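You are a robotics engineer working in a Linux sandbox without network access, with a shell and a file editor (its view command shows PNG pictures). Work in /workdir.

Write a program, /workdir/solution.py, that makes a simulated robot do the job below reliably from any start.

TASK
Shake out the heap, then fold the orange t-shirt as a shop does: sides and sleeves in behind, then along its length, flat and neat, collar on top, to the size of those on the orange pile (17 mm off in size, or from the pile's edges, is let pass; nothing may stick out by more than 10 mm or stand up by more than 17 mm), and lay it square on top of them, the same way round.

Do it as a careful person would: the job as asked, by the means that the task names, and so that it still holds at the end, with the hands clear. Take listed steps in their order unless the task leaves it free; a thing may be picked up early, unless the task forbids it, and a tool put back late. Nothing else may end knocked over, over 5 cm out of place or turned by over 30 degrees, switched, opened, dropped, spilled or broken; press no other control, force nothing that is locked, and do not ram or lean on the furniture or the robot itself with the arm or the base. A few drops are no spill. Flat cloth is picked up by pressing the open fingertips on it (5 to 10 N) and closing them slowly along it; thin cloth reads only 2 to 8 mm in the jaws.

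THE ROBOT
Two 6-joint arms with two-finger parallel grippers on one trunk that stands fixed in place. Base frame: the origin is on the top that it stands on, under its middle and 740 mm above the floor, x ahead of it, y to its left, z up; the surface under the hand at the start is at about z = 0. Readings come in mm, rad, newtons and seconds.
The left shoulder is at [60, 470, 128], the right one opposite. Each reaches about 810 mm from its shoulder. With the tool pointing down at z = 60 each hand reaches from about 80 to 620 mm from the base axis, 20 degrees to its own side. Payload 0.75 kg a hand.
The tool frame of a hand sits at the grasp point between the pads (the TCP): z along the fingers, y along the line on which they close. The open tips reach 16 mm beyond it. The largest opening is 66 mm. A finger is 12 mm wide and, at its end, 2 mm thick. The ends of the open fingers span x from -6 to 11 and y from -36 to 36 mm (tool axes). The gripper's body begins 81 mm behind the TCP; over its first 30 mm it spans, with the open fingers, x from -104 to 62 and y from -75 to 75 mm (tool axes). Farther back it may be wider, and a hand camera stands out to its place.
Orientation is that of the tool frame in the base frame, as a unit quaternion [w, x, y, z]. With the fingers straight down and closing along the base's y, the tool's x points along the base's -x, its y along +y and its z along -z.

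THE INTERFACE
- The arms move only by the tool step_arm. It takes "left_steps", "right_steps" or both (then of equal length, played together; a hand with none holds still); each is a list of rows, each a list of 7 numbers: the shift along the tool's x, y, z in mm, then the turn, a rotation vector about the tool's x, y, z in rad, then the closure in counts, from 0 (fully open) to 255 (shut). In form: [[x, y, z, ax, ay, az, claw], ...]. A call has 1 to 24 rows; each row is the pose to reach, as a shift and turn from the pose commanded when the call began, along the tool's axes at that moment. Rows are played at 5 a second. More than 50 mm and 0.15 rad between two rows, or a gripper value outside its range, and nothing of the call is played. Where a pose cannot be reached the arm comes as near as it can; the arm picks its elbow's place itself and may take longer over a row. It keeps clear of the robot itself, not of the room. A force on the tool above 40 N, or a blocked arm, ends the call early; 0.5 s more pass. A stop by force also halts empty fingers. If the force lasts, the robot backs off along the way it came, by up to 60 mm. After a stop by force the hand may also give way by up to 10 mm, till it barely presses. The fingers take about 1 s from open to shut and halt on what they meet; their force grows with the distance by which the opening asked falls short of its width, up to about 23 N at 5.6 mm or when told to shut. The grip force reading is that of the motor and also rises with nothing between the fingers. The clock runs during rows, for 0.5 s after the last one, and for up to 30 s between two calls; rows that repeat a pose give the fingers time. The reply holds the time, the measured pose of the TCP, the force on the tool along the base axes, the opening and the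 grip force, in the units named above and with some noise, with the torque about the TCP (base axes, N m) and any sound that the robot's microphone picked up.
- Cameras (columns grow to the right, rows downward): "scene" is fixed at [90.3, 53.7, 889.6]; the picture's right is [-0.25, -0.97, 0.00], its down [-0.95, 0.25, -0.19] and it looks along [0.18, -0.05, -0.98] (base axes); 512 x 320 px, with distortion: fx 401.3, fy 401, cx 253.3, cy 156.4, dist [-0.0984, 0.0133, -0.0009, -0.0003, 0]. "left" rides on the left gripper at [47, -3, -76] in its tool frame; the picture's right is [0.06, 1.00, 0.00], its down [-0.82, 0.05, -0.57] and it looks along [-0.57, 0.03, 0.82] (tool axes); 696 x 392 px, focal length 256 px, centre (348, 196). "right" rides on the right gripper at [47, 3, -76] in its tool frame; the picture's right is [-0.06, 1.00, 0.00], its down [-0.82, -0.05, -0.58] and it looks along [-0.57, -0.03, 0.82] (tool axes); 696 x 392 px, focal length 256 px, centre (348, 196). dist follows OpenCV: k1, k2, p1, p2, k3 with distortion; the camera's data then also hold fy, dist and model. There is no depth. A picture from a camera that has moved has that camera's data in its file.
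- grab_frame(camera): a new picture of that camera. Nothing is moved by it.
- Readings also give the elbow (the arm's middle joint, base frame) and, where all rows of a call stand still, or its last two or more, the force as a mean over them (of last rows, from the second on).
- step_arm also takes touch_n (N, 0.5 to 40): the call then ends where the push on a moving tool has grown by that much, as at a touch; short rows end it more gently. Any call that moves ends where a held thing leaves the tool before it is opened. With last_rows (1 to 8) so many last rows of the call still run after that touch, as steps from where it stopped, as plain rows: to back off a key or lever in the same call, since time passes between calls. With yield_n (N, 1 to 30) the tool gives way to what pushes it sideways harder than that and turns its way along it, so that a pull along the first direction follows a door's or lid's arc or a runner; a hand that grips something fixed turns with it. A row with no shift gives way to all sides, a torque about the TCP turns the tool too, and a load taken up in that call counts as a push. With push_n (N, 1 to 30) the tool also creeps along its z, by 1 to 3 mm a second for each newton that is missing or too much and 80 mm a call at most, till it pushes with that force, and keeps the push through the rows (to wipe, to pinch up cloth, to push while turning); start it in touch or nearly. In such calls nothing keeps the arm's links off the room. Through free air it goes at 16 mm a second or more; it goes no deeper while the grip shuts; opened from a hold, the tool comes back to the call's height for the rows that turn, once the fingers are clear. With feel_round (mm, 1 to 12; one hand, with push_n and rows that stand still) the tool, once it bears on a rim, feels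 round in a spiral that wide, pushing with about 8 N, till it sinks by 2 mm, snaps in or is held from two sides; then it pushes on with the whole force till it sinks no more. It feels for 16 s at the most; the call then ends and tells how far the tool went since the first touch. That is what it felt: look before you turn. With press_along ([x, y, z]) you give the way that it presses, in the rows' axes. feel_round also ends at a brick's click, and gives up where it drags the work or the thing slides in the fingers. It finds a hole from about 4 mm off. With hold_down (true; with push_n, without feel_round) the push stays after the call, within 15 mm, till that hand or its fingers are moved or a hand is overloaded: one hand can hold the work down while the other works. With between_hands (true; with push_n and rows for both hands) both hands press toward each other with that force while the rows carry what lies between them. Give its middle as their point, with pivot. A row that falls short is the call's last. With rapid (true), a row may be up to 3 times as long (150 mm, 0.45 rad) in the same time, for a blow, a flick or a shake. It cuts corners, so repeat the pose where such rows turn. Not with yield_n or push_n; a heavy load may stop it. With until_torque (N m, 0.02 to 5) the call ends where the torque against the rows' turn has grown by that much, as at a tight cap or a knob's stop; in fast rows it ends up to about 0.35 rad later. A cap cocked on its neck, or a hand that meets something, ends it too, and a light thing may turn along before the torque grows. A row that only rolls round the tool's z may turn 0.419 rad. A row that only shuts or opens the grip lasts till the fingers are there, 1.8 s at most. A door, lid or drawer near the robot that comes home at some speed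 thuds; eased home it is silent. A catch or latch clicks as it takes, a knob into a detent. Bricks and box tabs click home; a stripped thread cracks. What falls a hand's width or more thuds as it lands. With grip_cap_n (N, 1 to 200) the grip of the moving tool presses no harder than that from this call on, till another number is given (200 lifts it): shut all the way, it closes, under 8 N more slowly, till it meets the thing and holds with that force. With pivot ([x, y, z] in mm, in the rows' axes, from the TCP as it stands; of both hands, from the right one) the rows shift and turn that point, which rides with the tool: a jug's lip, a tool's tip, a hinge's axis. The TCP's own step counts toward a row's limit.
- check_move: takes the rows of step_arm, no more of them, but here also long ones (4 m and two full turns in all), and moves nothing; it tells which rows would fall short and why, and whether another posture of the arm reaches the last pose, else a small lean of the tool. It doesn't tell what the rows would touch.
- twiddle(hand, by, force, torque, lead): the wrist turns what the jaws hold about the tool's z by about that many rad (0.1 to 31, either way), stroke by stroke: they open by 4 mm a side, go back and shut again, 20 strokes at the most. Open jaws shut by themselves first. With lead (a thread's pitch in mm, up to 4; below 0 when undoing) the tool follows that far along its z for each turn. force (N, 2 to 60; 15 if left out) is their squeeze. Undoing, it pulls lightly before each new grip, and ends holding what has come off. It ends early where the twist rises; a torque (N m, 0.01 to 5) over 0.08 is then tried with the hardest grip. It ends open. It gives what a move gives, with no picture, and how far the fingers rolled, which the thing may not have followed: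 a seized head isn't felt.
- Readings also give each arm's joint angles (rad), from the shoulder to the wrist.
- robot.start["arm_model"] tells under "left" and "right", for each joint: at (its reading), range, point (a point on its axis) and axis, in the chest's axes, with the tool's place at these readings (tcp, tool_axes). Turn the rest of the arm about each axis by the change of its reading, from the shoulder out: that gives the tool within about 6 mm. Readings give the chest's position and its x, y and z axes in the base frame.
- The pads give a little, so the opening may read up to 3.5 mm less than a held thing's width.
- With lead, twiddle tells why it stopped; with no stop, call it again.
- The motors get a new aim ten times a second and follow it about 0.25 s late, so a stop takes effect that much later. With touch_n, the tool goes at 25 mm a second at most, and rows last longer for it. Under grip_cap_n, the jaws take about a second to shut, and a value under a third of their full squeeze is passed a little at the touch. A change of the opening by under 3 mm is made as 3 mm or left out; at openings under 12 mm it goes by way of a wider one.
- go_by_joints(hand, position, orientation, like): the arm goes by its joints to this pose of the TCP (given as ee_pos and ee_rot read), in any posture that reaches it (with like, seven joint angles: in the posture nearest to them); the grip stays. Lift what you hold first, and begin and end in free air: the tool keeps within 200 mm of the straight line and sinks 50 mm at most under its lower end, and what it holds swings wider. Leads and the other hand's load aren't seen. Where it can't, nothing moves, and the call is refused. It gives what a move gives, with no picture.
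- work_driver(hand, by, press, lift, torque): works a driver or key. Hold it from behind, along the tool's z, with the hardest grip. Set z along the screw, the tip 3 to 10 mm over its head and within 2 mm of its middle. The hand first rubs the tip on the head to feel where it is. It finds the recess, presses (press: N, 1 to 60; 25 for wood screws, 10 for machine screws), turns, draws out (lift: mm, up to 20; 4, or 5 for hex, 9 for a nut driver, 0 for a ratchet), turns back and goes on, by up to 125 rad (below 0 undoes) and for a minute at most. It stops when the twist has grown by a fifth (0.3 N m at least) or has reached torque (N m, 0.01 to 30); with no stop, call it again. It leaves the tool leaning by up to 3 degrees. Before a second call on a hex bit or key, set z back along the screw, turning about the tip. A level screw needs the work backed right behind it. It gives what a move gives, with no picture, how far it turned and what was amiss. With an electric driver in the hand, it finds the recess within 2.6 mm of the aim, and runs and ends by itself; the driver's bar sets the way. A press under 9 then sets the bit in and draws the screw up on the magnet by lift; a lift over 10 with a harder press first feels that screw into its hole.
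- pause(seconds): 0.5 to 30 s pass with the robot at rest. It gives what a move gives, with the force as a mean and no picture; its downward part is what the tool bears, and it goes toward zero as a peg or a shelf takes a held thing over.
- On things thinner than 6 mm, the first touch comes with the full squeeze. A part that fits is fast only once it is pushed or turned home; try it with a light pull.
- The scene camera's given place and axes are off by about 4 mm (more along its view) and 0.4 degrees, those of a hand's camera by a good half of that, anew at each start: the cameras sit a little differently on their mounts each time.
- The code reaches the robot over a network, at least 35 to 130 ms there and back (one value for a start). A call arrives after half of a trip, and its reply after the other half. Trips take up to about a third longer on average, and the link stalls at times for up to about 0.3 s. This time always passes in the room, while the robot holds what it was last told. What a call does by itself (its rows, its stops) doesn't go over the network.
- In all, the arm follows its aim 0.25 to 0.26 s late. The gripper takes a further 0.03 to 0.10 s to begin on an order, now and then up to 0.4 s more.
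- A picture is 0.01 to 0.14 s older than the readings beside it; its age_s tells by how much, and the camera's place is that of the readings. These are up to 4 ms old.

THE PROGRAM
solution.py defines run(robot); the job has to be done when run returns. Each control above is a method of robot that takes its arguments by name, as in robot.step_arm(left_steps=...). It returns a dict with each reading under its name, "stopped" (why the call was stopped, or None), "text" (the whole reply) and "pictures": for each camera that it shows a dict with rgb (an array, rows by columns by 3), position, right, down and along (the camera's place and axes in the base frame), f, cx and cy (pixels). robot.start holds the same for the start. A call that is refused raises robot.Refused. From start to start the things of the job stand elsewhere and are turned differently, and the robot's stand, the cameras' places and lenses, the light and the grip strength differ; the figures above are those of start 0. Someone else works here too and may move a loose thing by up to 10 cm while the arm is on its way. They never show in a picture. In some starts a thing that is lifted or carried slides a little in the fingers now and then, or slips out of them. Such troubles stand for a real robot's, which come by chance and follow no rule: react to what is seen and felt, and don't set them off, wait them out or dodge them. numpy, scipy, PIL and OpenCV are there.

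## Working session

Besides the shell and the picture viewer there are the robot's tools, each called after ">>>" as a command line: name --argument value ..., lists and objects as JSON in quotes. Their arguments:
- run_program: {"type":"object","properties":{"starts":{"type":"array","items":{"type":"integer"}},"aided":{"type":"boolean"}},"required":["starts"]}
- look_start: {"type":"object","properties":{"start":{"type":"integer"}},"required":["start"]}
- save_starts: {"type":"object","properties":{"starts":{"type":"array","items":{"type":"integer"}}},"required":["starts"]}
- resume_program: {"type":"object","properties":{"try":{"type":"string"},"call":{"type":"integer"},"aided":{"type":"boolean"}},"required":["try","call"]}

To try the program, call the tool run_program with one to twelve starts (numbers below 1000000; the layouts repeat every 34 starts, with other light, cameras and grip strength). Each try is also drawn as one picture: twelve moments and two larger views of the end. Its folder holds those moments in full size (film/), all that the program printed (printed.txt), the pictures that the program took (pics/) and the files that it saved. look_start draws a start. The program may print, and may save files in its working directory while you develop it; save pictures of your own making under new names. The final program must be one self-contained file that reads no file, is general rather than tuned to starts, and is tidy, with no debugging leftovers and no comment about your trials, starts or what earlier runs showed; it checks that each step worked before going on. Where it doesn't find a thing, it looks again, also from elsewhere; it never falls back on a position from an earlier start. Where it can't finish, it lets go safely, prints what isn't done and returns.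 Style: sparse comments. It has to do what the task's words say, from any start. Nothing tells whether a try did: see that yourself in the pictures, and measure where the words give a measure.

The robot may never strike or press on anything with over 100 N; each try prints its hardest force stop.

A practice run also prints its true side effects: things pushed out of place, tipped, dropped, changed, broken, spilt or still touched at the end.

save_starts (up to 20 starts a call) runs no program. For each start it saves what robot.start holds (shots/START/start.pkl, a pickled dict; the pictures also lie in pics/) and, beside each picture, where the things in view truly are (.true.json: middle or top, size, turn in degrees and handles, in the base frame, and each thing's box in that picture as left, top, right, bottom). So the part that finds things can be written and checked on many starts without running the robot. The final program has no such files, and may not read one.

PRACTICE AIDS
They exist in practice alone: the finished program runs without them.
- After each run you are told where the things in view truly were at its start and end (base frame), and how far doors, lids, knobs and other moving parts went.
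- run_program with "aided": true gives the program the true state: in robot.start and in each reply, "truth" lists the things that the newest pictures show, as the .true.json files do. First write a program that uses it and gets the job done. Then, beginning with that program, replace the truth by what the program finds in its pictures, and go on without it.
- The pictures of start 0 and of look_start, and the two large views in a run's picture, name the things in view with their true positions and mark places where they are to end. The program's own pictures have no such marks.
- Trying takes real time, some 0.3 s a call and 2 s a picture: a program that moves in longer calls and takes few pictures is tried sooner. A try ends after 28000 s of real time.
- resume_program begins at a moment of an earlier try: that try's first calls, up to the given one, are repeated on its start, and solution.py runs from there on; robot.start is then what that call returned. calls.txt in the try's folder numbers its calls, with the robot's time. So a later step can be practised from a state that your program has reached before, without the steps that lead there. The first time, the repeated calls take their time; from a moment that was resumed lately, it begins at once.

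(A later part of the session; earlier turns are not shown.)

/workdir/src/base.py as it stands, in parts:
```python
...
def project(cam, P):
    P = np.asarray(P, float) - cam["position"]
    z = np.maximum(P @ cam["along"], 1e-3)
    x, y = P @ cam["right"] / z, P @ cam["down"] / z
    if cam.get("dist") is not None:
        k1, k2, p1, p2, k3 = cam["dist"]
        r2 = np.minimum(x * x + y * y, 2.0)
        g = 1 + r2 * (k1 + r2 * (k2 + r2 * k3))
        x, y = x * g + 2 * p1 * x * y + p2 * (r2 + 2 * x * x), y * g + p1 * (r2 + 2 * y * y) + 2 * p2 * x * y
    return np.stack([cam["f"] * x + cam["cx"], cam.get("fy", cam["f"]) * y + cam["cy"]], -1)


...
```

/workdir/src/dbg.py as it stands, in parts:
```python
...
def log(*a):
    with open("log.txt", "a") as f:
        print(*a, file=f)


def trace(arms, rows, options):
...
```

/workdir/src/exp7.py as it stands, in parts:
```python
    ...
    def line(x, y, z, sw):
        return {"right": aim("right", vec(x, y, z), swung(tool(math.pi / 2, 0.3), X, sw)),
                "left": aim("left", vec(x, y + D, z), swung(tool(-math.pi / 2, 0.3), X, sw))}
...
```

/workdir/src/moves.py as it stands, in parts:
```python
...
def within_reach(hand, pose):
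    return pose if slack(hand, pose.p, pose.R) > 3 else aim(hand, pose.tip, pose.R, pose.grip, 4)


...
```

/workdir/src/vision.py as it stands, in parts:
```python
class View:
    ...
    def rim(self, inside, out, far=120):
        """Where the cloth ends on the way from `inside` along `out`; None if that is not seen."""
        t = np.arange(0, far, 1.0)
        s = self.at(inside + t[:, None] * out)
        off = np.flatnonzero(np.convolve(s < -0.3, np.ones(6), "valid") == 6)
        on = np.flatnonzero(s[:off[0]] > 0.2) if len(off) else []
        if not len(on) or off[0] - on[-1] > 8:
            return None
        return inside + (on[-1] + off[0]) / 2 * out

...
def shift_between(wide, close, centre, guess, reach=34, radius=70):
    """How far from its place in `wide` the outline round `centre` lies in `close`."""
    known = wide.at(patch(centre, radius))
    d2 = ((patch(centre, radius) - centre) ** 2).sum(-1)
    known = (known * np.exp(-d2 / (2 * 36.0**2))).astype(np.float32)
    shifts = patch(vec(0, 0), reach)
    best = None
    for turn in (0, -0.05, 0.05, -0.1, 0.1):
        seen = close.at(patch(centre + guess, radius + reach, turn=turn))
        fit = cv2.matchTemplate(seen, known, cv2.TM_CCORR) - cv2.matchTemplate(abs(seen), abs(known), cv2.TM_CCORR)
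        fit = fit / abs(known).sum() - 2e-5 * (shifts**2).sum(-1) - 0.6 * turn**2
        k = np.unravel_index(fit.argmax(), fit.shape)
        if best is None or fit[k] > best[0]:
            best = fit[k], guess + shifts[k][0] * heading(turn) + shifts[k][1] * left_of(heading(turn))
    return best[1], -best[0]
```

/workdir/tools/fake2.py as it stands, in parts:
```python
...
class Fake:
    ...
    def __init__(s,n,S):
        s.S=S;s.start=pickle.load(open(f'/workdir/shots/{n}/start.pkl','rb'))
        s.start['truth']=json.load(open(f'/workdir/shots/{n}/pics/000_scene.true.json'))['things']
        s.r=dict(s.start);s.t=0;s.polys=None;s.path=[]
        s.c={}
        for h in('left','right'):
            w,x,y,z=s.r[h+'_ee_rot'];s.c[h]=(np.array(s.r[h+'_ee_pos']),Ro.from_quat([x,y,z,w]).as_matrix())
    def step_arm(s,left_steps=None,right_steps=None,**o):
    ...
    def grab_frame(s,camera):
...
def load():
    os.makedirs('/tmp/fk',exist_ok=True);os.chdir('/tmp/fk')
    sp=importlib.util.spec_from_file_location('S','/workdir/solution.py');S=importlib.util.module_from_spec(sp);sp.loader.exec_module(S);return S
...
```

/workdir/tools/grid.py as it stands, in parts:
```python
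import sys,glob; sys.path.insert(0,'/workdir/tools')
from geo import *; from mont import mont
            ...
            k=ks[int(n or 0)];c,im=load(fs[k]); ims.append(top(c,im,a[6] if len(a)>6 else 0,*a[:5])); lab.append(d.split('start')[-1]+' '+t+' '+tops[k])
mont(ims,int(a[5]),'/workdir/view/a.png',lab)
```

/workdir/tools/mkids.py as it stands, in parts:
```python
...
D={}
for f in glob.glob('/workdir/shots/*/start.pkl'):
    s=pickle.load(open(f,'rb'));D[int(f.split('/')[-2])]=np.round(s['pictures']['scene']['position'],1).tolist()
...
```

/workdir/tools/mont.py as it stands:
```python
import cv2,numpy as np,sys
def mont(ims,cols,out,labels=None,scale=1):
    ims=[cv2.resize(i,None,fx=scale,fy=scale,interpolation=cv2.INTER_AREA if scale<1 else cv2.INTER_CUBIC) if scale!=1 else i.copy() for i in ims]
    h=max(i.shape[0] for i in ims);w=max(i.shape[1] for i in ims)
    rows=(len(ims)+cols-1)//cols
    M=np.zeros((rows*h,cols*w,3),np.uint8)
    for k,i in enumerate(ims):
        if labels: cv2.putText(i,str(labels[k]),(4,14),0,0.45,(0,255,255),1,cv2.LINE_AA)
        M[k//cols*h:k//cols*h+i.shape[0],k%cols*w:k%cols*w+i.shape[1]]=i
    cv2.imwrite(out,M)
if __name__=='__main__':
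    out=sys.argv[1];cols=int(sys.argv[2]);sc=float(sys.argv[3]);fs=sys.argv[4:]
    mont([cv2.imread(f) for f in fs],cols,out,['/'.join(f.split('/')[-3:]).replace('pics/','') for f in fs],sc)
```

```bash
mkdir -p /workdir/g && cd /workdir && cat > g/a_core.py <<'E'
"""Shakes out a t-shirt, folds it as a shop does and lays it on the pile. Lengths in mm, angles in rad."""
import itertools
import math
import re

import cv2
import numpy as np
from scipy.spatial.transform import Rotation

HANDS = ("left", "right")
SHOULDER = {"left": np.array([60.0, 470.0, 128.0]), "right": np.array([60.0, -470.0, 128.0])}
MAST_TOP = np.array([-140.0, 0.0, 680.0])
X, Y = np.eye(2)
DOWN = np.diag([-1.0, 1.0, -1.0])
OPEN, SHUT = 0, 255
TIP = 16.0

# Landmarks of the flat shirt as (from the hem, from the centre line); a folded shirt; the board under the pile.
HEM, ARMPIT, CUFF_LOW, CUFF, SEAM, COLLAR, NAPE = np.array(
    [(0, 154), (250, 150), (238, 180), (305, 232), (385, 150), (430, 58), (414, 0)], float)
FOLDED, BOARD, PILE_TOP = np.array([229.0, 189.0]), np.array([280.0, 230.0]), 50.0


class Failed(Exception):
    pass


def vec(*a):
    return np.array(a, float)


def xyz(p, z):
    return vec(p[0], p[1], z)


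def norm(v):
    return np.linalg.norm(v, axis=-1)


def unit(v):
    return v / max(norm(v), 1e-9)


def wrap(a):
    return (a + math.pi) % (2 * math.pi) - math.pi


def heading(a):
    return np.stack([np.cos(a), np.sin(a)], -1)


def angle_of(v):
    return np.arctan2(v[..., 1], v[..., 0])


def left_of(u):
    return np.stack([-u[..., 1], u[..., 0]], -1)


def turned(v, angle):
    return math.cos(angle) * v + math.sin(angle) * left_of(v)


def counts(width):
    return SHUT * (1 - width / 66)


def spin(axes, *angles):
    angles = np.stack(np.broadcast_arrays(*angles), -1)
    return Rotation.from_euler(axes, angles).as_matrix()


def tool(yaw, pitch=0.0):
    """Tool axes facing `yaw`, jaws closing across it, the fingers swung forward by `pitch`."""
    return spin("ZY", yaw, -pitch) @ DOWN


def edge_tool(yaw, facing, lean, pitch=0.0):
    """Jaws closing along `yaw`, the fingers leaning that way; facing +1 faces to the right of it."""
    return spin("ZY", yaw, -lean) @ tool(-facing * math.pi / 2, pitch)


def swung(R, toward, angle):
    """The tool axes R with the fingers swung toward a level direction."""
    return Rotation.from_rotvec(angle * vec(toward[1], -toward[0], 0)).as_matrix() @ R


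def turn_between(a, b):
    return Rotation.from_matrix(a.T @ b).as_rotvec()


class Frame:
    """Table axes: v points along `yaw`, u to the left of it."""

    def __init__(self, origin, yaw):
        self.origin, self.yaw = np.asarray(origin, float), yaw
        self.v = heading(yaw)
        self.u = left_of(self.v)

    def at(self, s, t):
        return self.origin + np.multiply.outer(s, self.u) + np.multiply.outer(t, self.v)

    def of(self, p):
        return (p - self.origin) @ self.u, (p - self.origin) @ self.v


class Pose:
    """Where the fingertips are, the tool's axes and the closure."""

    def __init__(self, tip, R, grip=SHUT):
        self.tip, self.R, self.grip = np.array(tip, float), np.array(R, float), grip

    def but(self, by=(0, 0, 0), grip=None):
        return Pose(self.tip + by, self.R, self.grip if grip is None else grip)

    def toward(self, other, t):
        R = self.R @ Rotation.from_rotvec(t * turn_between(self.R, other.R)).as_matrix()
        return Pose(self.tip + t * (other.tip - self.tip), R, self.grip + t * (other.grip - self.grip))

    @property
    def tcp(self):
        return self.tip - TIP * self.R[:, 2]


class Arms:
    """Base-frame motion on top of step_arm. When mirrored, left and right swap in all that is read and sent."""

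    def __init__(self, robot):
        self.robot, self.now = robot, robot.start
        self.flip, self.name = vec(1, 1, 1), {h: h for h in HANDS}
        self.cmd = {h: self.measured(h, OPEN if self.opening(h) > 30 else SHUT) for h in HANDS}

    def mirror(self):
        m = vec(1, -1, 1)
        other = dict(zip(HANDS, HANDS[::-1]))
        self.flip, self.name = self.flip * m, {h: self.name[other[h]] for h in HANDS}
        self.cmd = {other[h]: Pose(P.tip * m, P.R * np.outer(m, m), P.grip) for h, P in self.cmd.items()}

    def read(self, h, what):
        return np.array(self.now[f"{self.name[h]}_{what}"], float)

    def measured(self, h, grip=SHUT):
        R = Rotation.from_quat(np.roll(self.read(h, "ee_rot"), -1)).as_matrix() * np.outer(self.flip, self.flip)
        return Pose(self.read(h, "ee_pos") * self.flip + TIP * R[:, 2], R, grip)

    def tip(self, h):
        return self.measured(h).tip

    def force(self, h):
        return self.read(h, "force") * self.flip

    def opening(self, h):
        return float(self.read(h, "opening"))

    def picture(self, camera):
        camera = self.name.get(camera, camera)
        cam = dict(self.robot.grab_frame(camera=camera)["pictures"][camera])
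        return {**cam, **{k: np.array(cam[k], float) * self.flip for k in ("position", "right", "down", "along")}}

    def rows(self, legs, step, turn):
        """Cuts legs ({hand: Pose}, with an optional least row count "n") into rows."""
        hands = [h for h in HANDS if any(h in leg for leg in legs)]
        at, rows = {h: self.cmd[h] for h in hands}, []
        for leg in legs:
            to = {h: leg.get(h, at[h]) for h in hands}
            n = max([leg.get("n", 1)] + [math.ceil(max(
                norm(to[h].tcp - at[h].tcp) / step, norm(turn_between(at[h].R, to[h].R)) / turn) - 1e-6) for h in hands])
            rows += [{h: at[h].toward(to[h], (k + 1) / n) for h in hands} for k in range(n)]
            at = to
        return rows

    def go(self, *legs, **options):
        """Plays the legs; False if the arms were stopped or fell short."""
        step, turn = (135, 0.4) if options.get("rapid") else (44, 0.135)
        rows = [{h: within_reach(h, P) for h, P in row.items()} for row in self.rows(legs, step, turn)]
        rows = self.rows(rows, step + 4, turn + 0.01)
        return all(self.play(rows[k:k + 24], **options) for k in range(0, len(rows), 24))

    def play(self, rows, **options):
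        steps = {}
        for h in rows[0]:
            c = self.cmd[h]
            steps[self.name[h] + "_steps"] = [
                [*map(float, c.R.T @ (r[h].tcp - c.tcp) * self.flip),
                 *map(float, turn_between(c.R, r[h].R) * self.flip * self.flip[1]), int(round(r[h].grip))] for r in rows]
        way = options.get("press_along", vec(0, 0, 1))
        if "press_along" in options:
            options["press_along"] = [float(v) for v in way * self.flip]
        self.now = self.robot.step_arm(**steps, **options)
        stopped, text = self.now["stopped"], self.now["text"]
        short = [int(k) for k in re.findall(r"out of reach[^\n]*?row (\d+)", text)]
        for h in rows[0]:
            last = rows[min(short) - 1 if short else -1][h]
            if stopped or self.name[h] + " hand out of reach" in text:
                last = self.measured(h, last.grip)
            elif "push_n" in options:
                down = last.R @ way
                last = last.but(by=down * (self.tip(h)[2] - 9 - last.tip[2]) / down[2])
            self.cmd[h] = last
        trace(self, rows, options)  # DEBUG
        return not (stopped or short)
E
cat > g/b_see.py <<'E'


def project(cam, P):
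    P = P - cam["position"]
    z = np.maximum(P @ cam["along"], 1e-3)
    x, y = P @ cam["right"] / z, P @ cam["down"] / z
    if cam.get("dist") is not None:
        k1, k2, p1, p2, k3 = cam["dist"]
        r2 = np.minimum(x * x + y * y, 2.0)
        g = 1 + r2 * (k1 + r2 * (k2 + r2 * k3))
        x, y = x * g + 2 * p1 * x * y + p2 * (r2 + 2 * x * x), y * g + p1 * (r2 + 2 * y * y) + 2 * p2 * x * y
    return np.stack([cam["f"] * x + cam["cx"], cam.get("fy", cam["f"]) * y + cam["cy"]], -1)


def patch(centre, radius, res=2.0, yaw=0.0):
    """A square grid of table points; its first index runs along `yaw`, its second to the left of that."""
    k = np.arange(-radius, radius + res / 2, res)
    return centre + k[:, None, None] * heading(yaw) + k[None, :, None] * left_of(heading(yaw))


def depth_in(P, centre, yaw, size):
    """How far points lie inside a rectangle; negative outside it."""
    d = heading(yaw)
    a, b = size[0] / 2 - abs((P - centre) @ d), size[1] / 2 - abs((P - centre) @ left_of(d))
    return np.where((a < 0) & (b < 0), -np.hypot(a, b), np.minimum(a, b))


def climb(score, start, steps, rounds=5):
    """Pattern search for the maximum of `score`."""
    x, best = np.array(start, float), score(np.array(start, float))
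    for steps in np.multiply.outer(0.5 ** np.arange(rounds), np.diag(steps)):
        for _ in range(12):
            value, y = max(((score(x + s), x + s) for s in (*steps, *-steps)), key=lambda o: o[0])
            if value <= best:
                break
            best, x = value, y
    return x, best


class Picture:
    """A camera picture sorted into layers: +1 where orange (or blue), -1 where not, 0 where the robot hides it."""

    def __init__(self, cam):
        self.cam = cam
        rgb = cv2.GaussianBlur(cam["rgb"].astype(np.float32), (0, 0), 0.7) + 3
        warm, bright = np.log(rgb[..., 0] / rgb[..., 2]), rgb.max(-1)
        light = np.percentile(bright, 85)
        plain = (bright > 0.45 * light) & (warm > -0.25) & (warm < 0.5)
        warm -= np.median(warm[plain]) if plain.sum() > 500 else 0.1
        orange, blue = np.clip((warm - 0.45) / 0.25, -1, 1), np.clip((-warm - 0.36) / 0.15, -1, 1)
        dark = (bright < 0.36 * light) & (orange < 0.5) & ((blue < 0.5) | (bright < 0.2 * light))
        dark = cv2.dilate(cv2.morphologyEx(dark.astype(np.uint8), cv2.MORPH_OPEN, np.ones((3, 3))), np.ones((5, 5)))
        seen = 1 - dark.astype(np.float32)
        self.layers = {"orange": orange * seen, "blue": blue * seen, "seen": seen, "light": np.log(rgb[..., 0])}

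    def at(self, P, z, layer="orange"):
        uv = project(self.cam, np.concatenate([P, np.full(P.shape[:-1] + (1,), z)], -1)).clip(-9, 9999).astype(np.float32)
        uv = uv.reshape(-1, P.shape[-2] if P.ndim > 1 else 1, 2)
        return cv2.remap(self.layers[layer], uv, None, cv2.INTER_LINEAR).reshape(P.shape[:-1])

    def lifted(self, P, z, to):
        """Where the sight lines to points at height z pass the height `to`."""
        eye = self.cam["position"]
        return eye[:2] + (P - eye[:2]) * (eye[2] - to) / (eye[2] - z)


class Map:
    """Pictures read as one map at height z: +1 on the shirt, -1 off it, 0 where none shows it."""

    def __init__(self, pictures, z=4.0, pile=None):
        self.pictures, self.z, self.pile = list(pictures), z, pile

    def at(self, P, layer="orange"):
        found, unseen = np.zeros(P.shape[:-1], np.float32), np.ones(P.shape[:-1], bool)
        for picture in self.pictures:
            value, seen = picture.at(P, self.z, layer), picture.at(P, self.z, "seen") > 0.99
            if self.pile and layer == "orange":
                size = (self.pile.origin, self.pile.yaw, FOLDED + 30)
                value[np.maximum(depth_in(P, *size), depth_in(picture.lifted(P, self.z, PILE_TOP), *size)) > 0] = -1
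            found[unseen & seen] = value[unseen & seen]
            unseen &= ~seen
        return found

    def shows(self, P):
        return self.at(P, "seen") > 0.5

    def rim(self, inside, out, far=120):
        """Where the cloth ends on the way from `inside` along `out`; None if that is not seen."""
        s = self.at(inside + np.arange(0, far, 1.0)[:, None] * out)
        off = np.flatnonzero(np.convolve(s < -0.3, np.ones(6), "valid") == 6)
        on = np.flatnonzero(s[:off[0]] > 0.2) if len(off) else []
        if not len(on) or off[0] - on[-1] > 8:
            return None
        return inside + (on[-1] + off[0]) / 2 * out

    def edge(self, inside, out, half, far=120):
        """A straight piece of outline as (point, outward normal), sought across +-half; None if not seen."""
        along = left_of(out)
        found = [self.rim(inside + s * along, out, far) for s in np.linspace(-half, half, 21)]
        found = np.array([p - inside for p in found if p is not None]).reshape(-1, 2)
        if len(found) < 8:
            return None
        s, d = found @ along, found @ out
        i, j = np.triu_indices(len(s), 3)
        slope = np.median((d[j] - d[i]) / (s[j] - s[i]))
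        return inside + np.median(d - slope * s) * out, unit(out - slope * along)

    def outline(self, centre, radius, res=1.5):
        """The outline of the largest piece of cloth round `centre`; None if there is none."""
        mask = cv2.morphologyEx((self.at(patch(centre, radius, res)) > 0).astype(np.uint8), cv2.MORPH_OPEN, np.ones((3, 3)))
        largest = max(cv2.findContours(mask, cv2.RETR_EXTERNAL, cv2.CHAIN_APPROX_NONE)[0], key=cv2.contourArea, default=None)
        if largest is None or cv2.contourArea(largest) * res**2 < 2500:
            return None
        return largest[:, 0, ::-1] * res - radius + centre


def meet(a, b):
    return np.linalg.solve(np.array([a[1], b[1]]), [a[0] @ a[1], b[0] @ b[1]])


def shift_between(wide, close, centre, guess, reach=34, radius=70):
    """How far from its place in `wide` the outline round `centre` lies in `close`."""
    near = patch(centre, radius)
    known = (wide.at(near) * np.exp(-norm(near - centre) ** 2 / (2 * 36.0**2))).astype(np.float32)
    shifts, best = patch(vec(0, 0), reach), (-np.inf, guess)
    for yaw in (0, -0.05, 0.05, -0.1, 0.1):
        seen = close.at(patch(centre + guess, radius + reach, yaw=yaw))
        fit = cv2.matchTemplate(seen, known, cv2.TM_CCORR) - cv2.matchTemplate(abs(seen), abs(known), cv2.TM_CCORR)
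        fit = fit / (abs(known).sum() + 1) - 2e-5 * norm(shifts) ** 2 - 0.6 * yaw**2
        k = np.unravel_index(fit.argmax(), fit.shape)
        if fit[k] > best[0]:
            best = fit[k], guess + turned(shifts[k], yaw)
    return best[1]
E
cat > tools/glib.py <<'E'
import sys,glob,json,numpy as np,cv2,types
sys.path.insert(0,'/workdir/tools')
from mont import mont
def build():
    S=types.ModuleType('S'); exec(compile(''.join(open(f).read() for f in sorted(glob.glob('/workdir/g/[a-y]_*.py'))),'all','exec'),S.__dict__); S.log=lambda *a:None; return S
def cam(p,mirror=False):
    c=json.load(open(p.replace('.png','.json')))
    for k in ('position','right','down','along'): c[k]=np.array(c[k],float)*([1,-1,1] if mirror else 1)
    c['rgb']=cv2.imread(p)[...,::-1].copy(); return c
SHOTS=sorted(int(d.split('/')[-1]) for d in glob.glob('/workdir/shots/*'))
def truth(n): return json.load(open(f'/workdir/shots/{n}/pics/000_scene.true.json'))['things']
E
cat > /tmp/t1.py <<'E'
import sys; sys.path.insert(0,'/workdir/tools')
from glib import *
S=build()
xs=np.arange(400,820,2.0);ys=np.arange(-420,420,6.0)
P=np.stack(np.meshgrid(xs,ys,indexing='ij'),-1)
ims=[];lab=[]
for n in SHOTS:
    p=S.Picture(cam(f'/workdir/shots/{n}/pics/000_scene.png'))
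    ok=(p.at(P,0,'orange')<-0.99)&(p.at(P,0,'blue')<-0.5)
    L=np.where(ok,p.at(P,0,'light'),np.nan)
    import warnings;warnings.simplefilter('ignore')
    k=8
    a=L[k:-k]-L[:-2*k];b=L[2*k:]-L[k:-k];c=(~np.isnan(a+b)).sum(1)
    g=np.nanmedian(L[1:]-L[:-1],1);prof=np.r_[0,np.cumsum(np.nan_to_num(g))]
    im=np.full((110,len(xs),3),255,np.uint8)
    for i in range(len(xs)-1):
        if (~np.isnan(L[i])).sum()>5: cv2.line(im,(i,int(30-100*prof[i])),(i+1,int(30-100*prof[i+1])),(0,0,0))
    for x in (500,600,700,800): cv2.line(im,(int((x-400)/2),100),(int((x-400)/2),110),(255,0,0))
    cv2.putText(im,str(n),(2,100),0,.5,(0,0,255));im[:,0]=0;ims.append(im)
mont(ims,8,'/workdir/view/a.png')
E
python /tmp/t1.py
```

```text
(no output)
```

View /workdir/view/a.png

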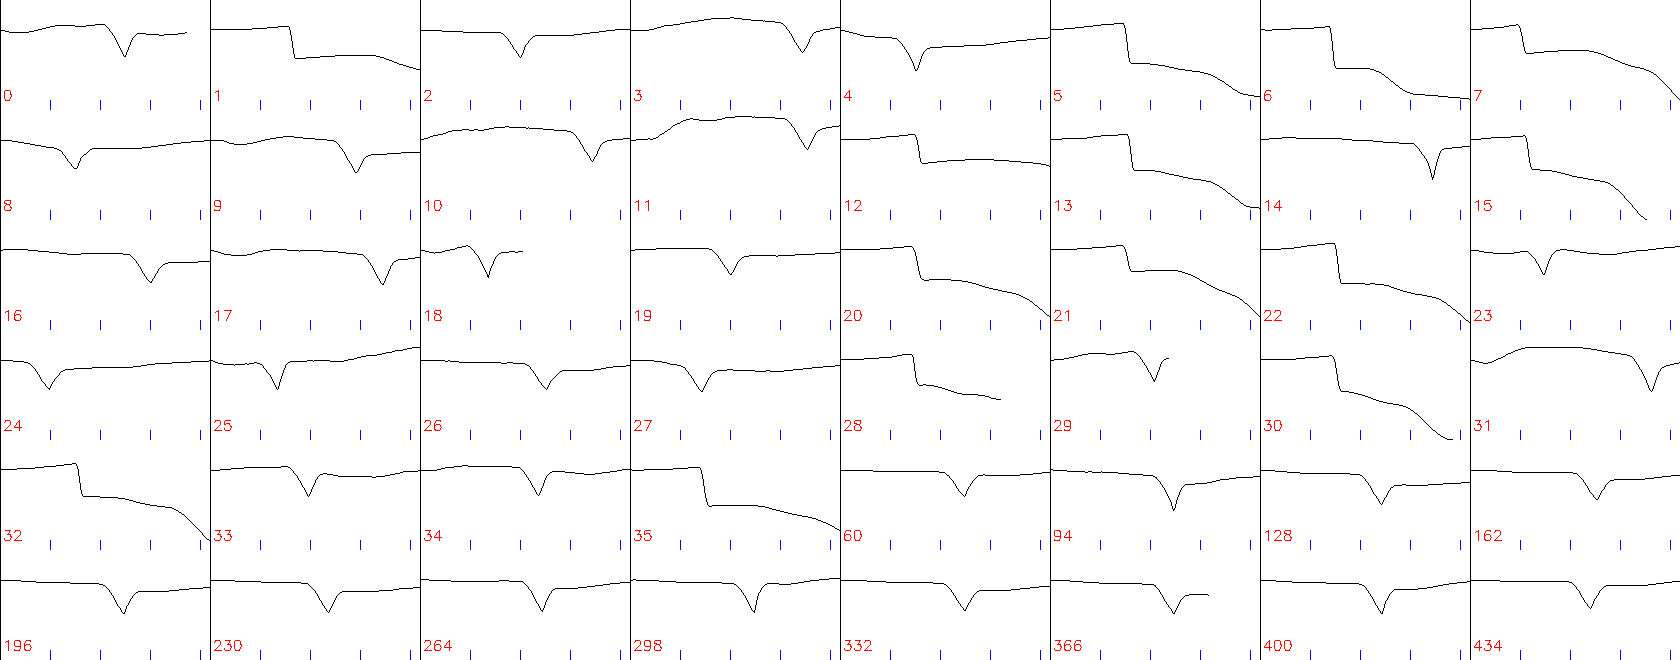

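```bash
cd /workdir && cat > g/c_find.py <<'E'


def find_limit(picture):
    """How far ahead the table reaches and whether a wall stands there; None if that is not seen."""
    xs = np.arange(400, 800, 2.0)
    P = np.stack(np.meshgrid(xs, np.arange(-420, 420, 6.0), indexing="ij"), -1)
    bare = (picture.at(P, 0) < -0.99) & (picture.at(P, 0, "blue") < -0.5)
    slope = np.diff(picture.at(P, 0, "light"), axis=0)
    light = np.cumsum([np.median(s[m]) if m.sum() > 5 else 0 for s, m in zip(slope, bare[1:] & bare[:-1])])
    fallen = np.flatnonzero(light[:-18] - light[18:] > 0.15)
    if not len(fallen):
        return None
    k = fallen[0] + 18
    low = k + np.argmin(light[k:k + 12])
    if light[k - 6] - light[k] > 0.12 and light[low:low + 12].max() - light[low] < 0.06:
        return xs[k], False
    return xs[low], True


def spot_pile(pictures):
    """A rough place for the pile, by the blue board under it; None if no board is in view."""
    P, T = patch(vec(200, 0), 700, 6.0), patch(vec(0, 0), 198, 6.0)
    view = Map(pictures, 15)
    orange, blue = view.at(P), view.at(P, "blue")
    bare = ((orange < 0) & (blue < 0)).astype(np.float32)
    if (blue > 0.5).sum() < 25:
        return None
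    best = (0, None)
    for yaw in np.arange(0, math.pi, 0.13):
        board, shirts = (np.clip(depth_in(T, 0, yaw, size) / 6 + 0.5, 0, 1).astype(np.float32) for size in (BOARD, FOLDED))
        fit = sum(cv2.matchTemplate(a, b, cv2.TM_CCORR) for a, b in (
            (blue.clip(0), 2 * board - 3 * shirts), (orange.clip(0), 0.3 * shirts), (bare, -board)))
        k = np.unravel_index(fit.argmax(), fit.shape)
        if fit[k] > best[0]:
            best = fit[k], Frame(P[k[0] + 33, k[1] + 33], yaw)
    return best[1]


def fit_pile(picture, guess, near=None, trust=1.0):
    """The pile's frame that best explains its silhouette, all round or close to one point, and the share of it seen."""
    P = patch(guess.origin, 200, 2.5) if near is None else patch(near, 110, 2.0)
    P = P[abs(depth_in(picture.lifted(P, 30, 30), guess.origin, guess.yaw, FOLDED)) < 60]
    weight = 1.0 if near is None else np.exp(-norm(P - near) ** 2 / (2 * 55.0**2))
    seen, levels = picture.at(P[None], 30)[0] * weight, [picture.lifted(P, 30, z) for z in (19, 41)]
    pivot = guess.origin if near is None else near

    def frame(x):
        return Frame(pivot + x[:2] + turned(guess.origin - pivot, x[2] / 100), guess.yaw + x[2] / 100)

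    def score(x):
        F = frame(x)
        depth = np.maximum(*(depth_in(Q, F.origin, F.yaw, FOLDED + 4) for Q in levels))
        return seen @ np.clip(depth / 4, -1, 1) - 0.02 * trust * (x * x) @ (1, 1, 3)

    F = frame(climb(score, (0, 0, 0), (8, 8, 6))[0])
    rim = abs(depth_in(P, F.origin, F.yaw, FOLDED)) < 12
    return F, float((picture.at(P[None], 30, "seen")[0][rim] > 0.5).mean()) if rim.any() else 0.0


def toward_collar(picture, pile):
    """The pile's frame with v toward the collar, which is the end that shows dark lines."""
    lines = []
    for F in (pile, Frame(pile.origin, wrap(pile.yaw + math.pi))):
        light = picture.at(patch(F.at(0, 62), 36, 1.5, F.yaw), PILE_TOP, "light")
        light = cv2.GaussianBlur(light, (0, 0), 1.5) - cv2.GaussianBlur(light, (0, 0), 6)
        lines.append((light.std(), F))
    log("collar lines", [round(float(v), 4) for v, _ in lines])  # DEBUG
    return max(lines, key=lambda o: o[0])[1]


def farthest_ends(outline):
    hull = cv2.convexHull(outline.astype(np.float32))[:, 0].astype(float)
    i, j = np.unravel_index(norm(hull[:, None] - hull).argmax(), (len(hull),) * 2)
    return hull[i], hull[j]
E
cat > /tmp/t2.py <<'E'
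import sys,time; sys.path.insert(0,'/workdir/tools')
from glib import *
S=build()
ims=[]
for n in SHOTS:
    p=S.Picture(cam(f'/workdir/shots/{n}/pics/000_scene.png'))
    t0=time.time();lim=S.find_limit(p);F=S.spot_pile([p]);t1=time.time()
    T=truth(n);pl=[t for t in T if t['name'].startswith('folded')]
    s=f'{n} {lim}'
    if F:
        G,seen=S.fit_pile(p,F);G,seen=S.fit_pile(p,G);t2=time.time()
        out=[];S.log=lambda *a:out.append(a[1]);G=S.toward_collar(p,G)
        s+=f' pile {G.origin.round()} {np.degrees(G.yaw):.0f} seen {seen:.2f} {out[0]}'
        if len(pl)==2:
            c=(np.array(pl[0]['centre'][:2])+pl[1]['centre'][:2])/2;y=(pl[0]['yaw']+pl[1]['yaw'])/2+90
            s+=f' ERR {(G.origin-c).round()} {np.degrees(S.wrap(G.yaw-np.radians(y))):.1f}'
    print(s)
print(t1-t0,t2-t1)
E
python /tmp/t2.py
```

```text
0 (np.float64(646.0), True) pile [  96. -254.] -6 seen 0.97 [0.0095, 0.044] ERR [-8.  4.] 0.2
1 (np.float64(562.0), False) pile [356. 304.] 162 seen 0.96 [0.0307, 0.0082] ERR [16.  8.] 2.0
2 (np.float64(598.0), True) pile [  21. -246.] -1 seen 1.00 [0.0092, 0.0317]
3 (np.float64(742.0), True) pile [ 134. -192.] -172 seen 0.85 [0.0328, 0.0446] ERR [-22.   6.] -178.3
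4 (np.float64(550.0), True) pile [ -14. -224.] 14 seen 0.41 [0.6039, 0.0] ERR [-12. -12.] -1.7
5 (np.float64(552.0), False) pile [-290.  494.] 52 seen 0.00 [0.0, 0.0] ERR [-628.  260.] -152.4
6 (np.float64(542.0), False) pile [307. 332.] 177 seen 0.97 [0.0269, 0.0081] ERR [-2. -2.] 3.2
7 (np.float64(504.0), False) pile [316. 148.] 176 seen 1.00 [0.027, 0.0083] ERR [ 6. -8.] 4.0
8 (np.float64(548.0), True) pile [  -9. -224.] 2 seen 1.00 [0.0074, 0.0297]
9 (np.float64(690.0), True) pile [  56. -208.] 178 seen 0.59 [0.6683, 0.0315] ERR [-27.   8.] -179.2
10 (np.float64(742.0), True) pile [  98. -249.] -4 seen 0.46 [0.0, 0.061] ERR [-28.   4.] 0.8
11 (np.float64(752.0), True) pile [ 176. -212.] -3 seen 0.99 [0.0112, 0.033] ERR [-10.  -2.] 3.0
12 (np.float64(556.0), False) pile [324. 250.] -174 seen 1.00 [0.0087, 0.0298] ERR [9. 0.] 1.7
13 (np.float64(560.0), False)
14 (np.float64(742.0), True) pile [598. 488.] 74 seen 0.00 [0.0, 0.0] ERR [402. 728.] 68.0
15 (np.float64(514.0), False)
16 (np.float64(698.0), True) pile [  87. -276.] -6 seen 0.95 [0.0103, 0.0307]
17 (np.float64(742.0), True) pile [ 147. -230.] -24 seen 0.49 [0.3481, 0.4168] ERR [-22.   5.] 2.6
18 (np.float64(534.0), True) pile [ -10. -220.] 7 seen 1.00 [0.0336, 0.0102] ERR [-13. -15.] 2.4
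19 (np.float64(598.0), True) pile [  -2. -219.] 9 seen 0.51 [0.0287, 0.0] ERR [-14.  -6.] 1.2
20 (np.float64(552.0), False)
21 (np.float64(554.0), False) pile [320. 380.] 20 seen 0.86 [0.1597, 0.025] ERR [16.  9.] -178.8
22 (np.float64(554.0), False) pile [332. 144.] 167 seen 1.00 [0.027, 0.0087] ERR [6. 7.] 1.2
23 (np.float64(546.0), True) pile [ -43. -244.] -2 seen 0.73 [0.0204, 0.0284]
24 (np.float64(496.0), True) pile [ -88. -228.] 20 seen 1.00 [0.0339, 0.0083]
25 (np.float64(532.0), True) pile [-102. -222.] 5 seen 0.24 [0.0, 0.0]
26 (np.float64(650.0), True) pile [  28. -201.] 177 seen 0.69 [0.1722, 0.0274]
27 (np.float64(540.0), True) pile [ -80. -237.] -3 seen 0.28 [0.0, 0.5437]
28 (np.float64(548.0), False) pile [358. 393.] 6 seen 0.80 [0.2106, 0.0274] ERR [14.  5.] -178.3
29 (np.float64(606.0), True) pile [  56. -240.] 9 seen 1.00 [0.033, 0.0095] ERR [ 4. -8.] 1.7
30 (np.float64(552.0), False) pile [326. 386.] 178 seen 1.00 [0.0229, 0.0082] ERR [4. 3.] 0.8
31 (np.float64(760.0), True) pile [ 214. -217.] 22 seen 0.98 [0.0538, 0.0109] ERR [10. -3.] 4.1
32 (np.float64(558.0), False) pile [356. 158.] 156 seen 1.00 [0.0254, 0.0081] ERR [10.  4.] 2.0
33 (np.float64(594.0), True) pile [ -32. -248.] -2 seen 0.89 [0.0301, 0.0093] ERR [-14.  -2.] -3.9
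34 (np.float64(634.0), True) pile [  76. -254.] 172 seen 0.14 [0.0, 0.0] ERR [-28.   4.] 178.9
35 (np.float64(546.0), False)
60 (np.float64(646.0), True) pile [  21. -202.] 178 seen 0.72 [0.6859, 0.0267]
94 (np.float64(644.0), True) pile [  44. -204.] -6 seen 0.93 [0.0088, 0.054]
128 (np.float64(640.0), True) pile [  33. -184.] -6 seen 1.00 [0.0084, 0.034]
162 (np.float64(652.0), True) pile [  38. -192.] -6 seen 1.00 [0.0084, 0.0314]
196 (np.float64(644.0), True) pile [  17. -201.] 177 seen 0.62 [0.6223, 0.0296]
230 (np.float64(634.0), True) pile [  11. -193.] -7 seen 0.85 [0.0213, 0.0287]
264 (np.float64(642.0), True) pile [  34. -196.] -4 seen 1.00 [0.01, 0.0313]
298 (np.float64(646.0), True) pile [  40. -194.] -3 seen 1.00 [0.0097, 0.0326]
332 (np.float64(646.0), True) pile [  36. -196.] -6 seen 1.00 [0.0084, 0.0315]
366 (np.float64(646.0), True) pile [  41. -196.] -3 seen 1.00 [0.0085, 0.0372]
400 (np.float64(640.0), True) pile [  38. -193.] -4 seen 1.00 [0.0087, 0.035]
434 (np.float64(638.0), True) pile [  16. -185.] 172 seen 0.70 [0.165, 0.0303]
0.04592537879943848 0.08759665489196777
```

```bash
cd /workdir && cat > /tmp/t3.py <<'E'
import sys,time; sys.path.insert(0,'/workdir/tools')
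from glib import *
S=build()
ims=[];lab=[]
for n in (0,6,7,12,29,30,31,32,11,18,22,33):
    c=cam(f'/workdir/shots/{n}/pics/000_scene.png');p=S.Picture(c)
    T=truth(n);pl=[t for t in T if t['name'].startswith('folded')]
    F=S.Frame(pl[0]['centre'][:2],np.radians(pl[0]['yaw']+90))
    P=S.patch(F.origin,165,1.2,F.yaw)[::-1,::-1]
    uv=S.project(c,np.concatenate([P,np.full(P.shape[:2]+(1,),42)],-1)).astype(np.float32)
    im=cv2.remap(c['rgb'][...,::-1],uv,None,cv2.INTER_CUBIC).copy()
    for t,col in zip(pl,((0,255,0),(255,255,0))):
        G=S.Frame(t['centre'][:2],np.radians(t['yaw']+90))
        Q=np.array([G.at(a*94.5,b*114.5) for a,b in((1,1),(1,-1),(-1,-1),(-1,1))])
        Q=p.lifted(Q,t['centre'][2],42)
        s,tt=F.of(Q);cv2.polylines(im,[np.round(np.c_[(165-s)/1.2,(165-tt)/1.2]).astype(np.int32)],True,col,1)
    ims.append(im);lab.append(n)
mont(ims,6,'/workdir/view/a.png',lab)
for n in (0,1,5,13,14,15,20,35,21,30,31):
    c=cam(f'/workdir/shots/{n}/pics/000_scene.png')
    rgb=cv2.GaussianBlur(c['rgb'].astype(np.float32),(0,0),.7)+3;warm=np.log(rgb[...,0]/rgb[...,2]);br=rgb.max(-1);li=np.percentile(br,85)
    g=np.median(warm[(br>.45*li)&(warm>-.25)&(warm<.5)])
    b=[t for t in truth(n) if 'board' in t['name']][0];F=S.Frame(b['centre'][:2],np.radians(b['yaw']+90))
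    Q=np.array([F.at(s,130) for s in range(-90,91,10)]+[F.at(s,t) for s in (-106,106) for t in range(-100,101,10)])
    uv=S.project(c,np.c_[Q,np.full(len(Q),8)]).round().astype(int);uv=uv[(uv[:,0]>=0)&(uv[:,0]<512)&(uv[:,1]>=0)&(uv[:,1]<320)]
    w=warm[uv[:,1],uv[:,0]]-g;k=w<np.percentile(w,30)
    print(n,'grey %.2f'%g,'board warm',np.percentile(w,[5,30]).round(2),'bright %.2f'%np.median(br[uv[k,1],uv[k,0]]/li),'light',li,'all 1%',np.percentile(warm-g,[.2,1,3]).round(2))
E
python /tmp/t3.py
```

```text
0 grey 0.23 board warm [-0.49 -0.47] bright 0.48 light 146.27975 all 1% [-0.48 -0.45 -0.18]
1 grey 0.09 board warm [-0.27 -0.2 ] bright 0.62 light 153.4043 all 1% [-0.42 -0.28 -0.1 ]
5 grey 0.08 board warm [-0.42 -0.4 ] bright 0.73 light 185.61456 all 1% [-0.43 -0.3  -0.12]
13 grey 0.13 board warm [-0.43 -0.34] bright 0.70 light 137.6875 all 1% [-0.42 -0.32 -0.29]
14 grey 0.14 board warm [-0.46 -0.42] bright 0.63 light 162.5403 all 1% [-0.45 -0.38 -0.11]
15 grey 0.18 board warm [-0.43 -0.4 ] bright 0.65 light 192.90013 all 1% [-0.43 -0.32 -0.24]
20 grey 0.04 board warm [-0.42 -0.37] bright 0.68 light 174.23582 all 1% [-0.78 -0.29 -0.1 ]
35 grey 0.08 board warm [-0.42 -0.41] bright 0.75 light 177.8825 all 1% [-0.9  -0.4  -0.17]
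21 grey -0.06 board warm [-0.45 -0.43] bright 0.68 light 124.59191 all 1% [-0.42 -0.29 -0.12]
30 grey -0.08 board warm [-0.46 -0.43] bright 0.68 light 145.55107 all 1% [-0.44 -0.33 -0.28]
31 grey 0.06 board warm [-0.49 -0.44] bright 0.57 light 128.57195 all 1% [-0.49 -0.46 -0.26]
```

View /workdir/view/a.png

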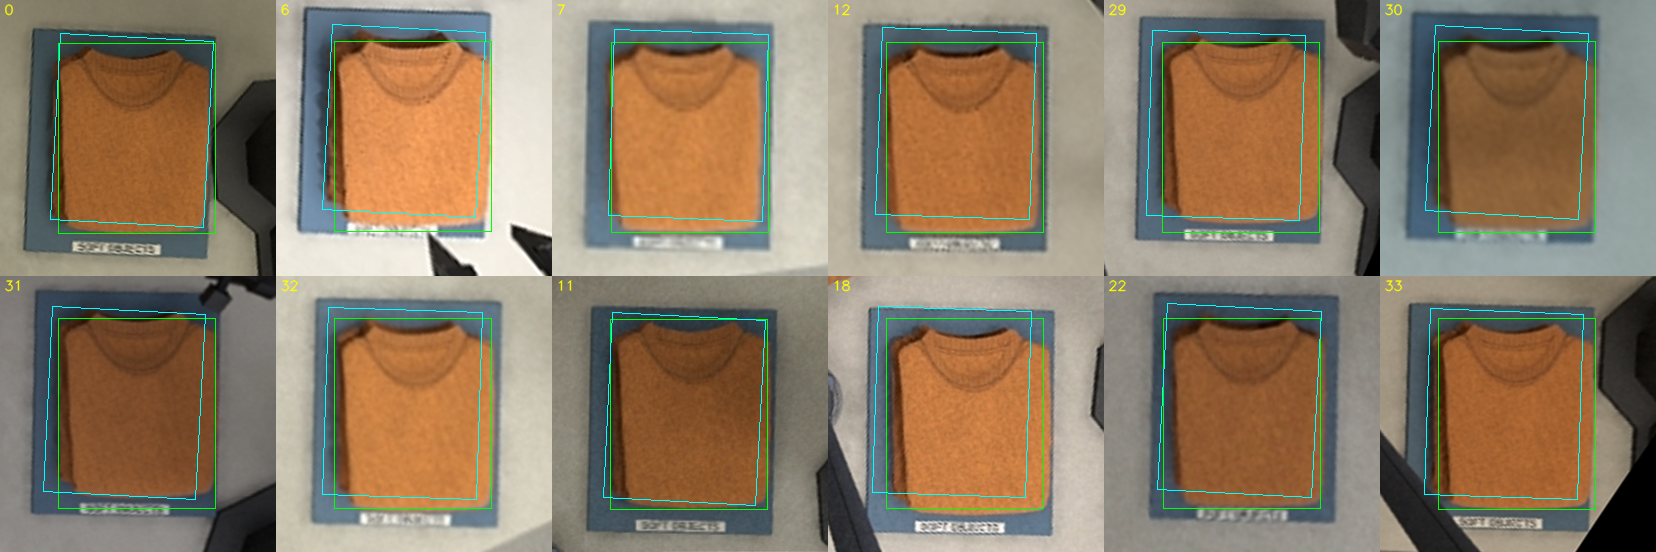

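```bash
cd /workdir && python - <<'E'
import re
s=open('g/b_see.py').read()
s=s.replace("np.clip((-warm - 0.36) / 0.15, -1, 1)","np.clip((-warm - 0.25) / 0.12, -1, 1)").replace("FOLDED + 30","PILE + 30")
open('g/b_see.py','w').write(s)
s=open('g/a_core.py').read()
s=s.replace("""FOLDED, BOARD, PILE_TOP = np.array([229.0, 189.0]), np.array([280.0, 230.0]), 50.0""",
"""# Length and width of a folded shirt, of the pile's outline without the collar's points, and of the board under it.
FOLDED, PILE, BOARD = np.array([(229, 189), (219, 187), (280, 230)], float)
PILE_TOP = 50.0""").replace("; a folded shirt; the board under the pile.",".")
open('g/a_core.py','w').write(s)
s=open('g/c_find.py').read()
s=s.replace("FOLDED + 4","PILE").replace("FOLDED","PILE")
s=s.replace('''        light = picture.at(patch(F.at(0, 62), 36, 1.5, F.yaw), PILE_TOP, "light")
        light = cv2.GaussianBlur(light, (0, 0), 1.5) - cv2.GaussianBlur(light, (0, 0), 6)
        lines.append((light.std(), F))''','''        P = patch(F.at(0, 60), 36, 1.5, F.yaw)
        light = picture.at(P, PILE_TOP, "light")
        light = cv2.GaussianBlur(light, (0, 0), 1.5) - cv2.GaussianBlur(light, (0, 0), 5)
        cloth = cv2.erode(picture.at(P, PILE_TOP), np.ones((17, 17))) > 0.5
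        lines.append((light[cloth].std() if cloth.mean() > 0.2 else 0.015, F))''')
open('g/c_find.py','w').write(s)
E
sed -i "s/c=(np.array(pl\[0\]\['centre'\]\[:2\])+pl\[1\]\['centre'\]\[:2\])\/2;y=(pl\[0\]\['yaw'\]+pl\[1\]\['yaw'\])\/2+90/y=pl[0]['yaw']+90;c=np.array(pl[0]['centre'][:2])-5*S.heading(np.radians(y))/; s/s=f'{n} {lim}'/s=f'{n}'/" /tmp/t2.py; python /tmp/t2.py | head -36 | paste - - | cut -c1-200
cat > /tmp/t4.py <<'E'
import sys,time; sys.path.insert(0,'/workdir/tools')
from glib import *
S=build()
ims=[];lab=[];R=[]
for n in SHOTS:
    c=cam(f'/workdir/shots/{n}/pics/000_scene.png');p=S.Picture(c)
    t=truth(n)[0];cc=np.array(t['centre'][:2]);th=S.angle_of(np.array(t['neck'][:2])-cc);H=S.Frame(cc,th)
    F=S.spot_pile([p]);F=S.fit_pile(p,F)[0]
    m=S.Map([p],12,F);C=m.outline(S.vec(230,0),420)
    e=sorted([H.of(q)[::-1] for q in S.farthest_ends(C)],key=lambda q:q[1])
    hid=(~m.shows(C+8*(C-cc)/S.norm(C-cc)[:,None])).mean()
    print(n,np.round(e).astype(int).tolist(),'%.2f'%hid,end=' | ')
    if hid<.05:R.append(np.ravel(e))
    if len(ims)<16 and hid<.05:
        P=S.patch(cc,150,1.5,th)[::-1,::-1]
        uv=S.project(c,np.concatenate([P,np.full(P.shape[:2]+(1,),12)],-1)).astype(np.float32)
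        im=cv2.remap(c['rgb'][...,::-1],uv,None,cv2.INTER_CUBIC).copy()
        for (a,b),col in [(q,(0,255,0)) for q in e]+[((78,-78),(255,0,0)),((-78,70),(255,0,0))]: cv2.circle(im,(int((150-b)/1.5),int((150-a)/1.5)),3,col,-1)
        ims.append(im);lab.append(n)
print();print(np.mean(R,0),np.std(R,0))
mont(ims,8,'/workdir/view/a.png',lab)
E
python /tmp/t4.py
```

```text
0 pile [  94. -251.] -7 seen 0.98 [0.0085, 0.0264] ERR [0. 6.] -1.8	1 pile [357. 302.] 161 seen 0.96 [0.0236, 0.0069] ERR [7. 6.] 0.1
2 pile [  20. -247.] -3 seen 1.00 [0.008, 0.0226]	3 pile [ 146. -193.] 7 seen 0.96 [0.0276, 0.0099] ERR [ 0. 10.] 0.0
4 pile [  -8. -219.] 15 seen 0.43 [0.0253, 0.015] ERR [ 4. -1.] -1.7	5 pile [342. 242.] -155 seen 0.79 [0.0084, 0.0159] ERR [-3.  4.] -1.1
6 pile [310. 334.] 174 seen 1.00 [0.0214, 0.007] ERR [-9.  1.] -0.9	7 pile [318. 148.] 173 seen 1.00 [0.0193, 0.0068] ERR [-2. -6.] 0.0
8 pile [ -10. -225.] 0 seen 1.00 [0.021, 0.0062]	9 pile [  64. -207.] -0 seen 0.62 [0.0275, 0.015] ERR [-10.  10.] 0.6
10 pile [ 105. -247.] -4 seen 0.48 [0.015, 0.029] ERR [-10.   5.] 0.2	11 pile [ 178. -212.] -4 seen 1.00 [0.0101, 0.0274] ERR [ 1. -4.] -0.4
12 pile [326. 251.] -175 seen 1.00 [0.0072, 0.0215] ERR [ 0. -3.] 0.3	13 pile [-272.  494.] 74 seen 0.00 [0.015, 0.015] ERR [-601.  226.] -116.5
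14 pile [-302. -136.] 82 seen 0.00 [0.015, 0.015] ERR [-487.  110.] 73.9	15 pile [266. 194.] -164 seen 1.00 [0.0079, 0.0224] ERR [9. 2.] -0.6
16 pile [  91. -272.] -6 seen 0.97 [0.0089, 0.0264]	17 pile [ 155. -230.] -25 seen 0.51 [0.015, 0.0325] ERR [-5.  5.] 0.7
18 pile [ -12. -221.] 6 seen 1.00 [0.0246, 0.0092] ERR [ -5. -10.] -0.1	19 pile [   4. -216.] 10 seen 0.53 [0.024, 0.015] ERR [3. 4.] 0.6
20 pile [357. 300.] 1 seen 0.91 [0.0197, 0.0182] ERR [ 1. -9.] 179.3	21 pile [313. 374.] -159 seen 0.91 [0.0061, 0.0206] ERR [-1. -3.] 1.3
22 pile [334. 143.] 167 seen 1.00 [0.0211, 0.0076] ERR [-1.  8.] -0.3	23 pile [ -36. -248.] -2 seen 0.81 [0.0074, 0.0236]
24 pile [ -90. -229.] 19 seen 1.00 [0.0221, 0.0071]	25 pile [ -96. -219.] 5 seen 0.26 [0.015, 0.015]
26 pile [  34. -200.] -3 seen 0.70 [0.015, 0.0221]	27 pile [ -73. -234.] 177 seen 0.29 [0.015, 0.015]
28 pile [350. 388.] -173 seen 0.88 [0.0126, 0.0227] ERR [-5. -4.] 1.4	29 pile [  54. -242.] 8 seen 1.00 [0.0249, 0.0084] ERR [13. -3.] -0.3
30 pile [328. 386.] 178 seen 1.00 [0.018, 0.0065] ERR [-4.  2.] -0.9	31 pile [ 210. -219.] 19 seen 1.00 [0.027, 0.0091] ERR [15.  2.] -0.2
32 pile [358. 157.] 155 seen 1.00 [0.02, 0.0069] ERR [3. 3.] -0.3	33 pile [ -28. -249.] 0 seen 0.93 [0.0249, 0.0085] ERR [-0.  0.] -2.6
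34 pile [ 102. -274.] 86 seen 0.15 [0.015, 0.015] ERR [  8. -17.] 91.2	35 pile [346. 299.] 159 seen 0.92 [0.0197, 0.0165] ERR [-4.  3.] -2.2
0 [[80, -98], [-92, 77]] 0.00 | 1 [[74, -107], [-99, 63]] 0.06 | 2 [[85, -97], [-85, 72]] 0.00 | 3 [[80, -91], [-95, 82]] 0.00 | 4 [[87, -94], [-86, 72]] 0.00 | 5 [[76, -98], [-94, 68]] 0.00 | 6 [[86, -95], [-84, 81]] 0.09 | 7 [[77, -94], [-93, 75]] 0.00 | 8 [[87, -86], [-87, 80]] 0.00 | 9 [[76, -88], [-99, 82]] 0.05 | 10 [[113, -24], [-101, 75]] 0.22 | 11 [[86, -100], [-92, 70]] 0.16 | 12 [[76, -94], [-98, 71]] 0.00 | 13 [[74, -97], [-101, 66]] 0.00 | 14 [[107, -28], [-100, -23]] 0.18 | 15 [[72, -104], [-102, 64]] 0.19 | 16 [[86, -98], [-95, 68]] 0.00 | 17 [[83, -91], [-94, 75]] 0.01 | 18 [[74, -110], [-99, 64]] 0.00 | 19 [[85, -94], [-90, 75]] 0.04 | 20 [[73, -88], [-94, 80]] 0.00 | 21 [[78, -91], [-91, 78]] 0.12 | 22 [[85, -102], [-88, 61]] 0.00 | 23 [[85, -99], [-90, 75]] 0.00 | 24 [[82, -87], [-92, 80]] 0.00 | 25 [[67, -101], [-103, 73]] 0.00 | 26 [[91, -91], [-87, 73]] 0.00 | 27 [[82, -92], [-92, 73]] 0.00 | 28 [[81, -93], [-91, 76]] 0.11 | 29 [[94, -91], [-85, 73]] 0.00 | 30 [[84, -89], [-91, 78]] 0.00 | 31 [[92, -91], [-86, 79]] 0.14 | 32 [[74, -100], [-97, 68]] 0.06 | 33 [[82, -98], [-94, 75]] 0.00 | 34 [[74, -94], [-99, 74]] 0.00 | 35 [[86, -92], [-89, 72]] 0.00 | 60 [[83, -99], [-88, 68]] 0.00 | 94 [[83, -99], [-88, 66]] 0.00 | 128 [[69, -89], [-104, 77]] 0.00 | 162 [[82, -86], [-95, 79]] 0.00 | 196 [[76, -97], [-99, 71]] 0.00 | 230 [[72, -96], [-103, 72]] 0.00 | 264 [[79, -95], [-97, 71]] 0.00 | 298 [[82, -91], [-92, 74]] 0.00 | 332 [[86, -94], [-88, 71]] 0.00 | 366 [[81, -92], [-94, 69]] 0.00 | 400 [[81, -94], [-93, 71]] 0.00 | 434 [[76, -91], [-100, 76]] 0.00 | 
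[ 80.71315194 -94.37189311 -93.29840258  72.8752226 ] [5.73376755 4.8110283  5.12972942 4.57504299]
```

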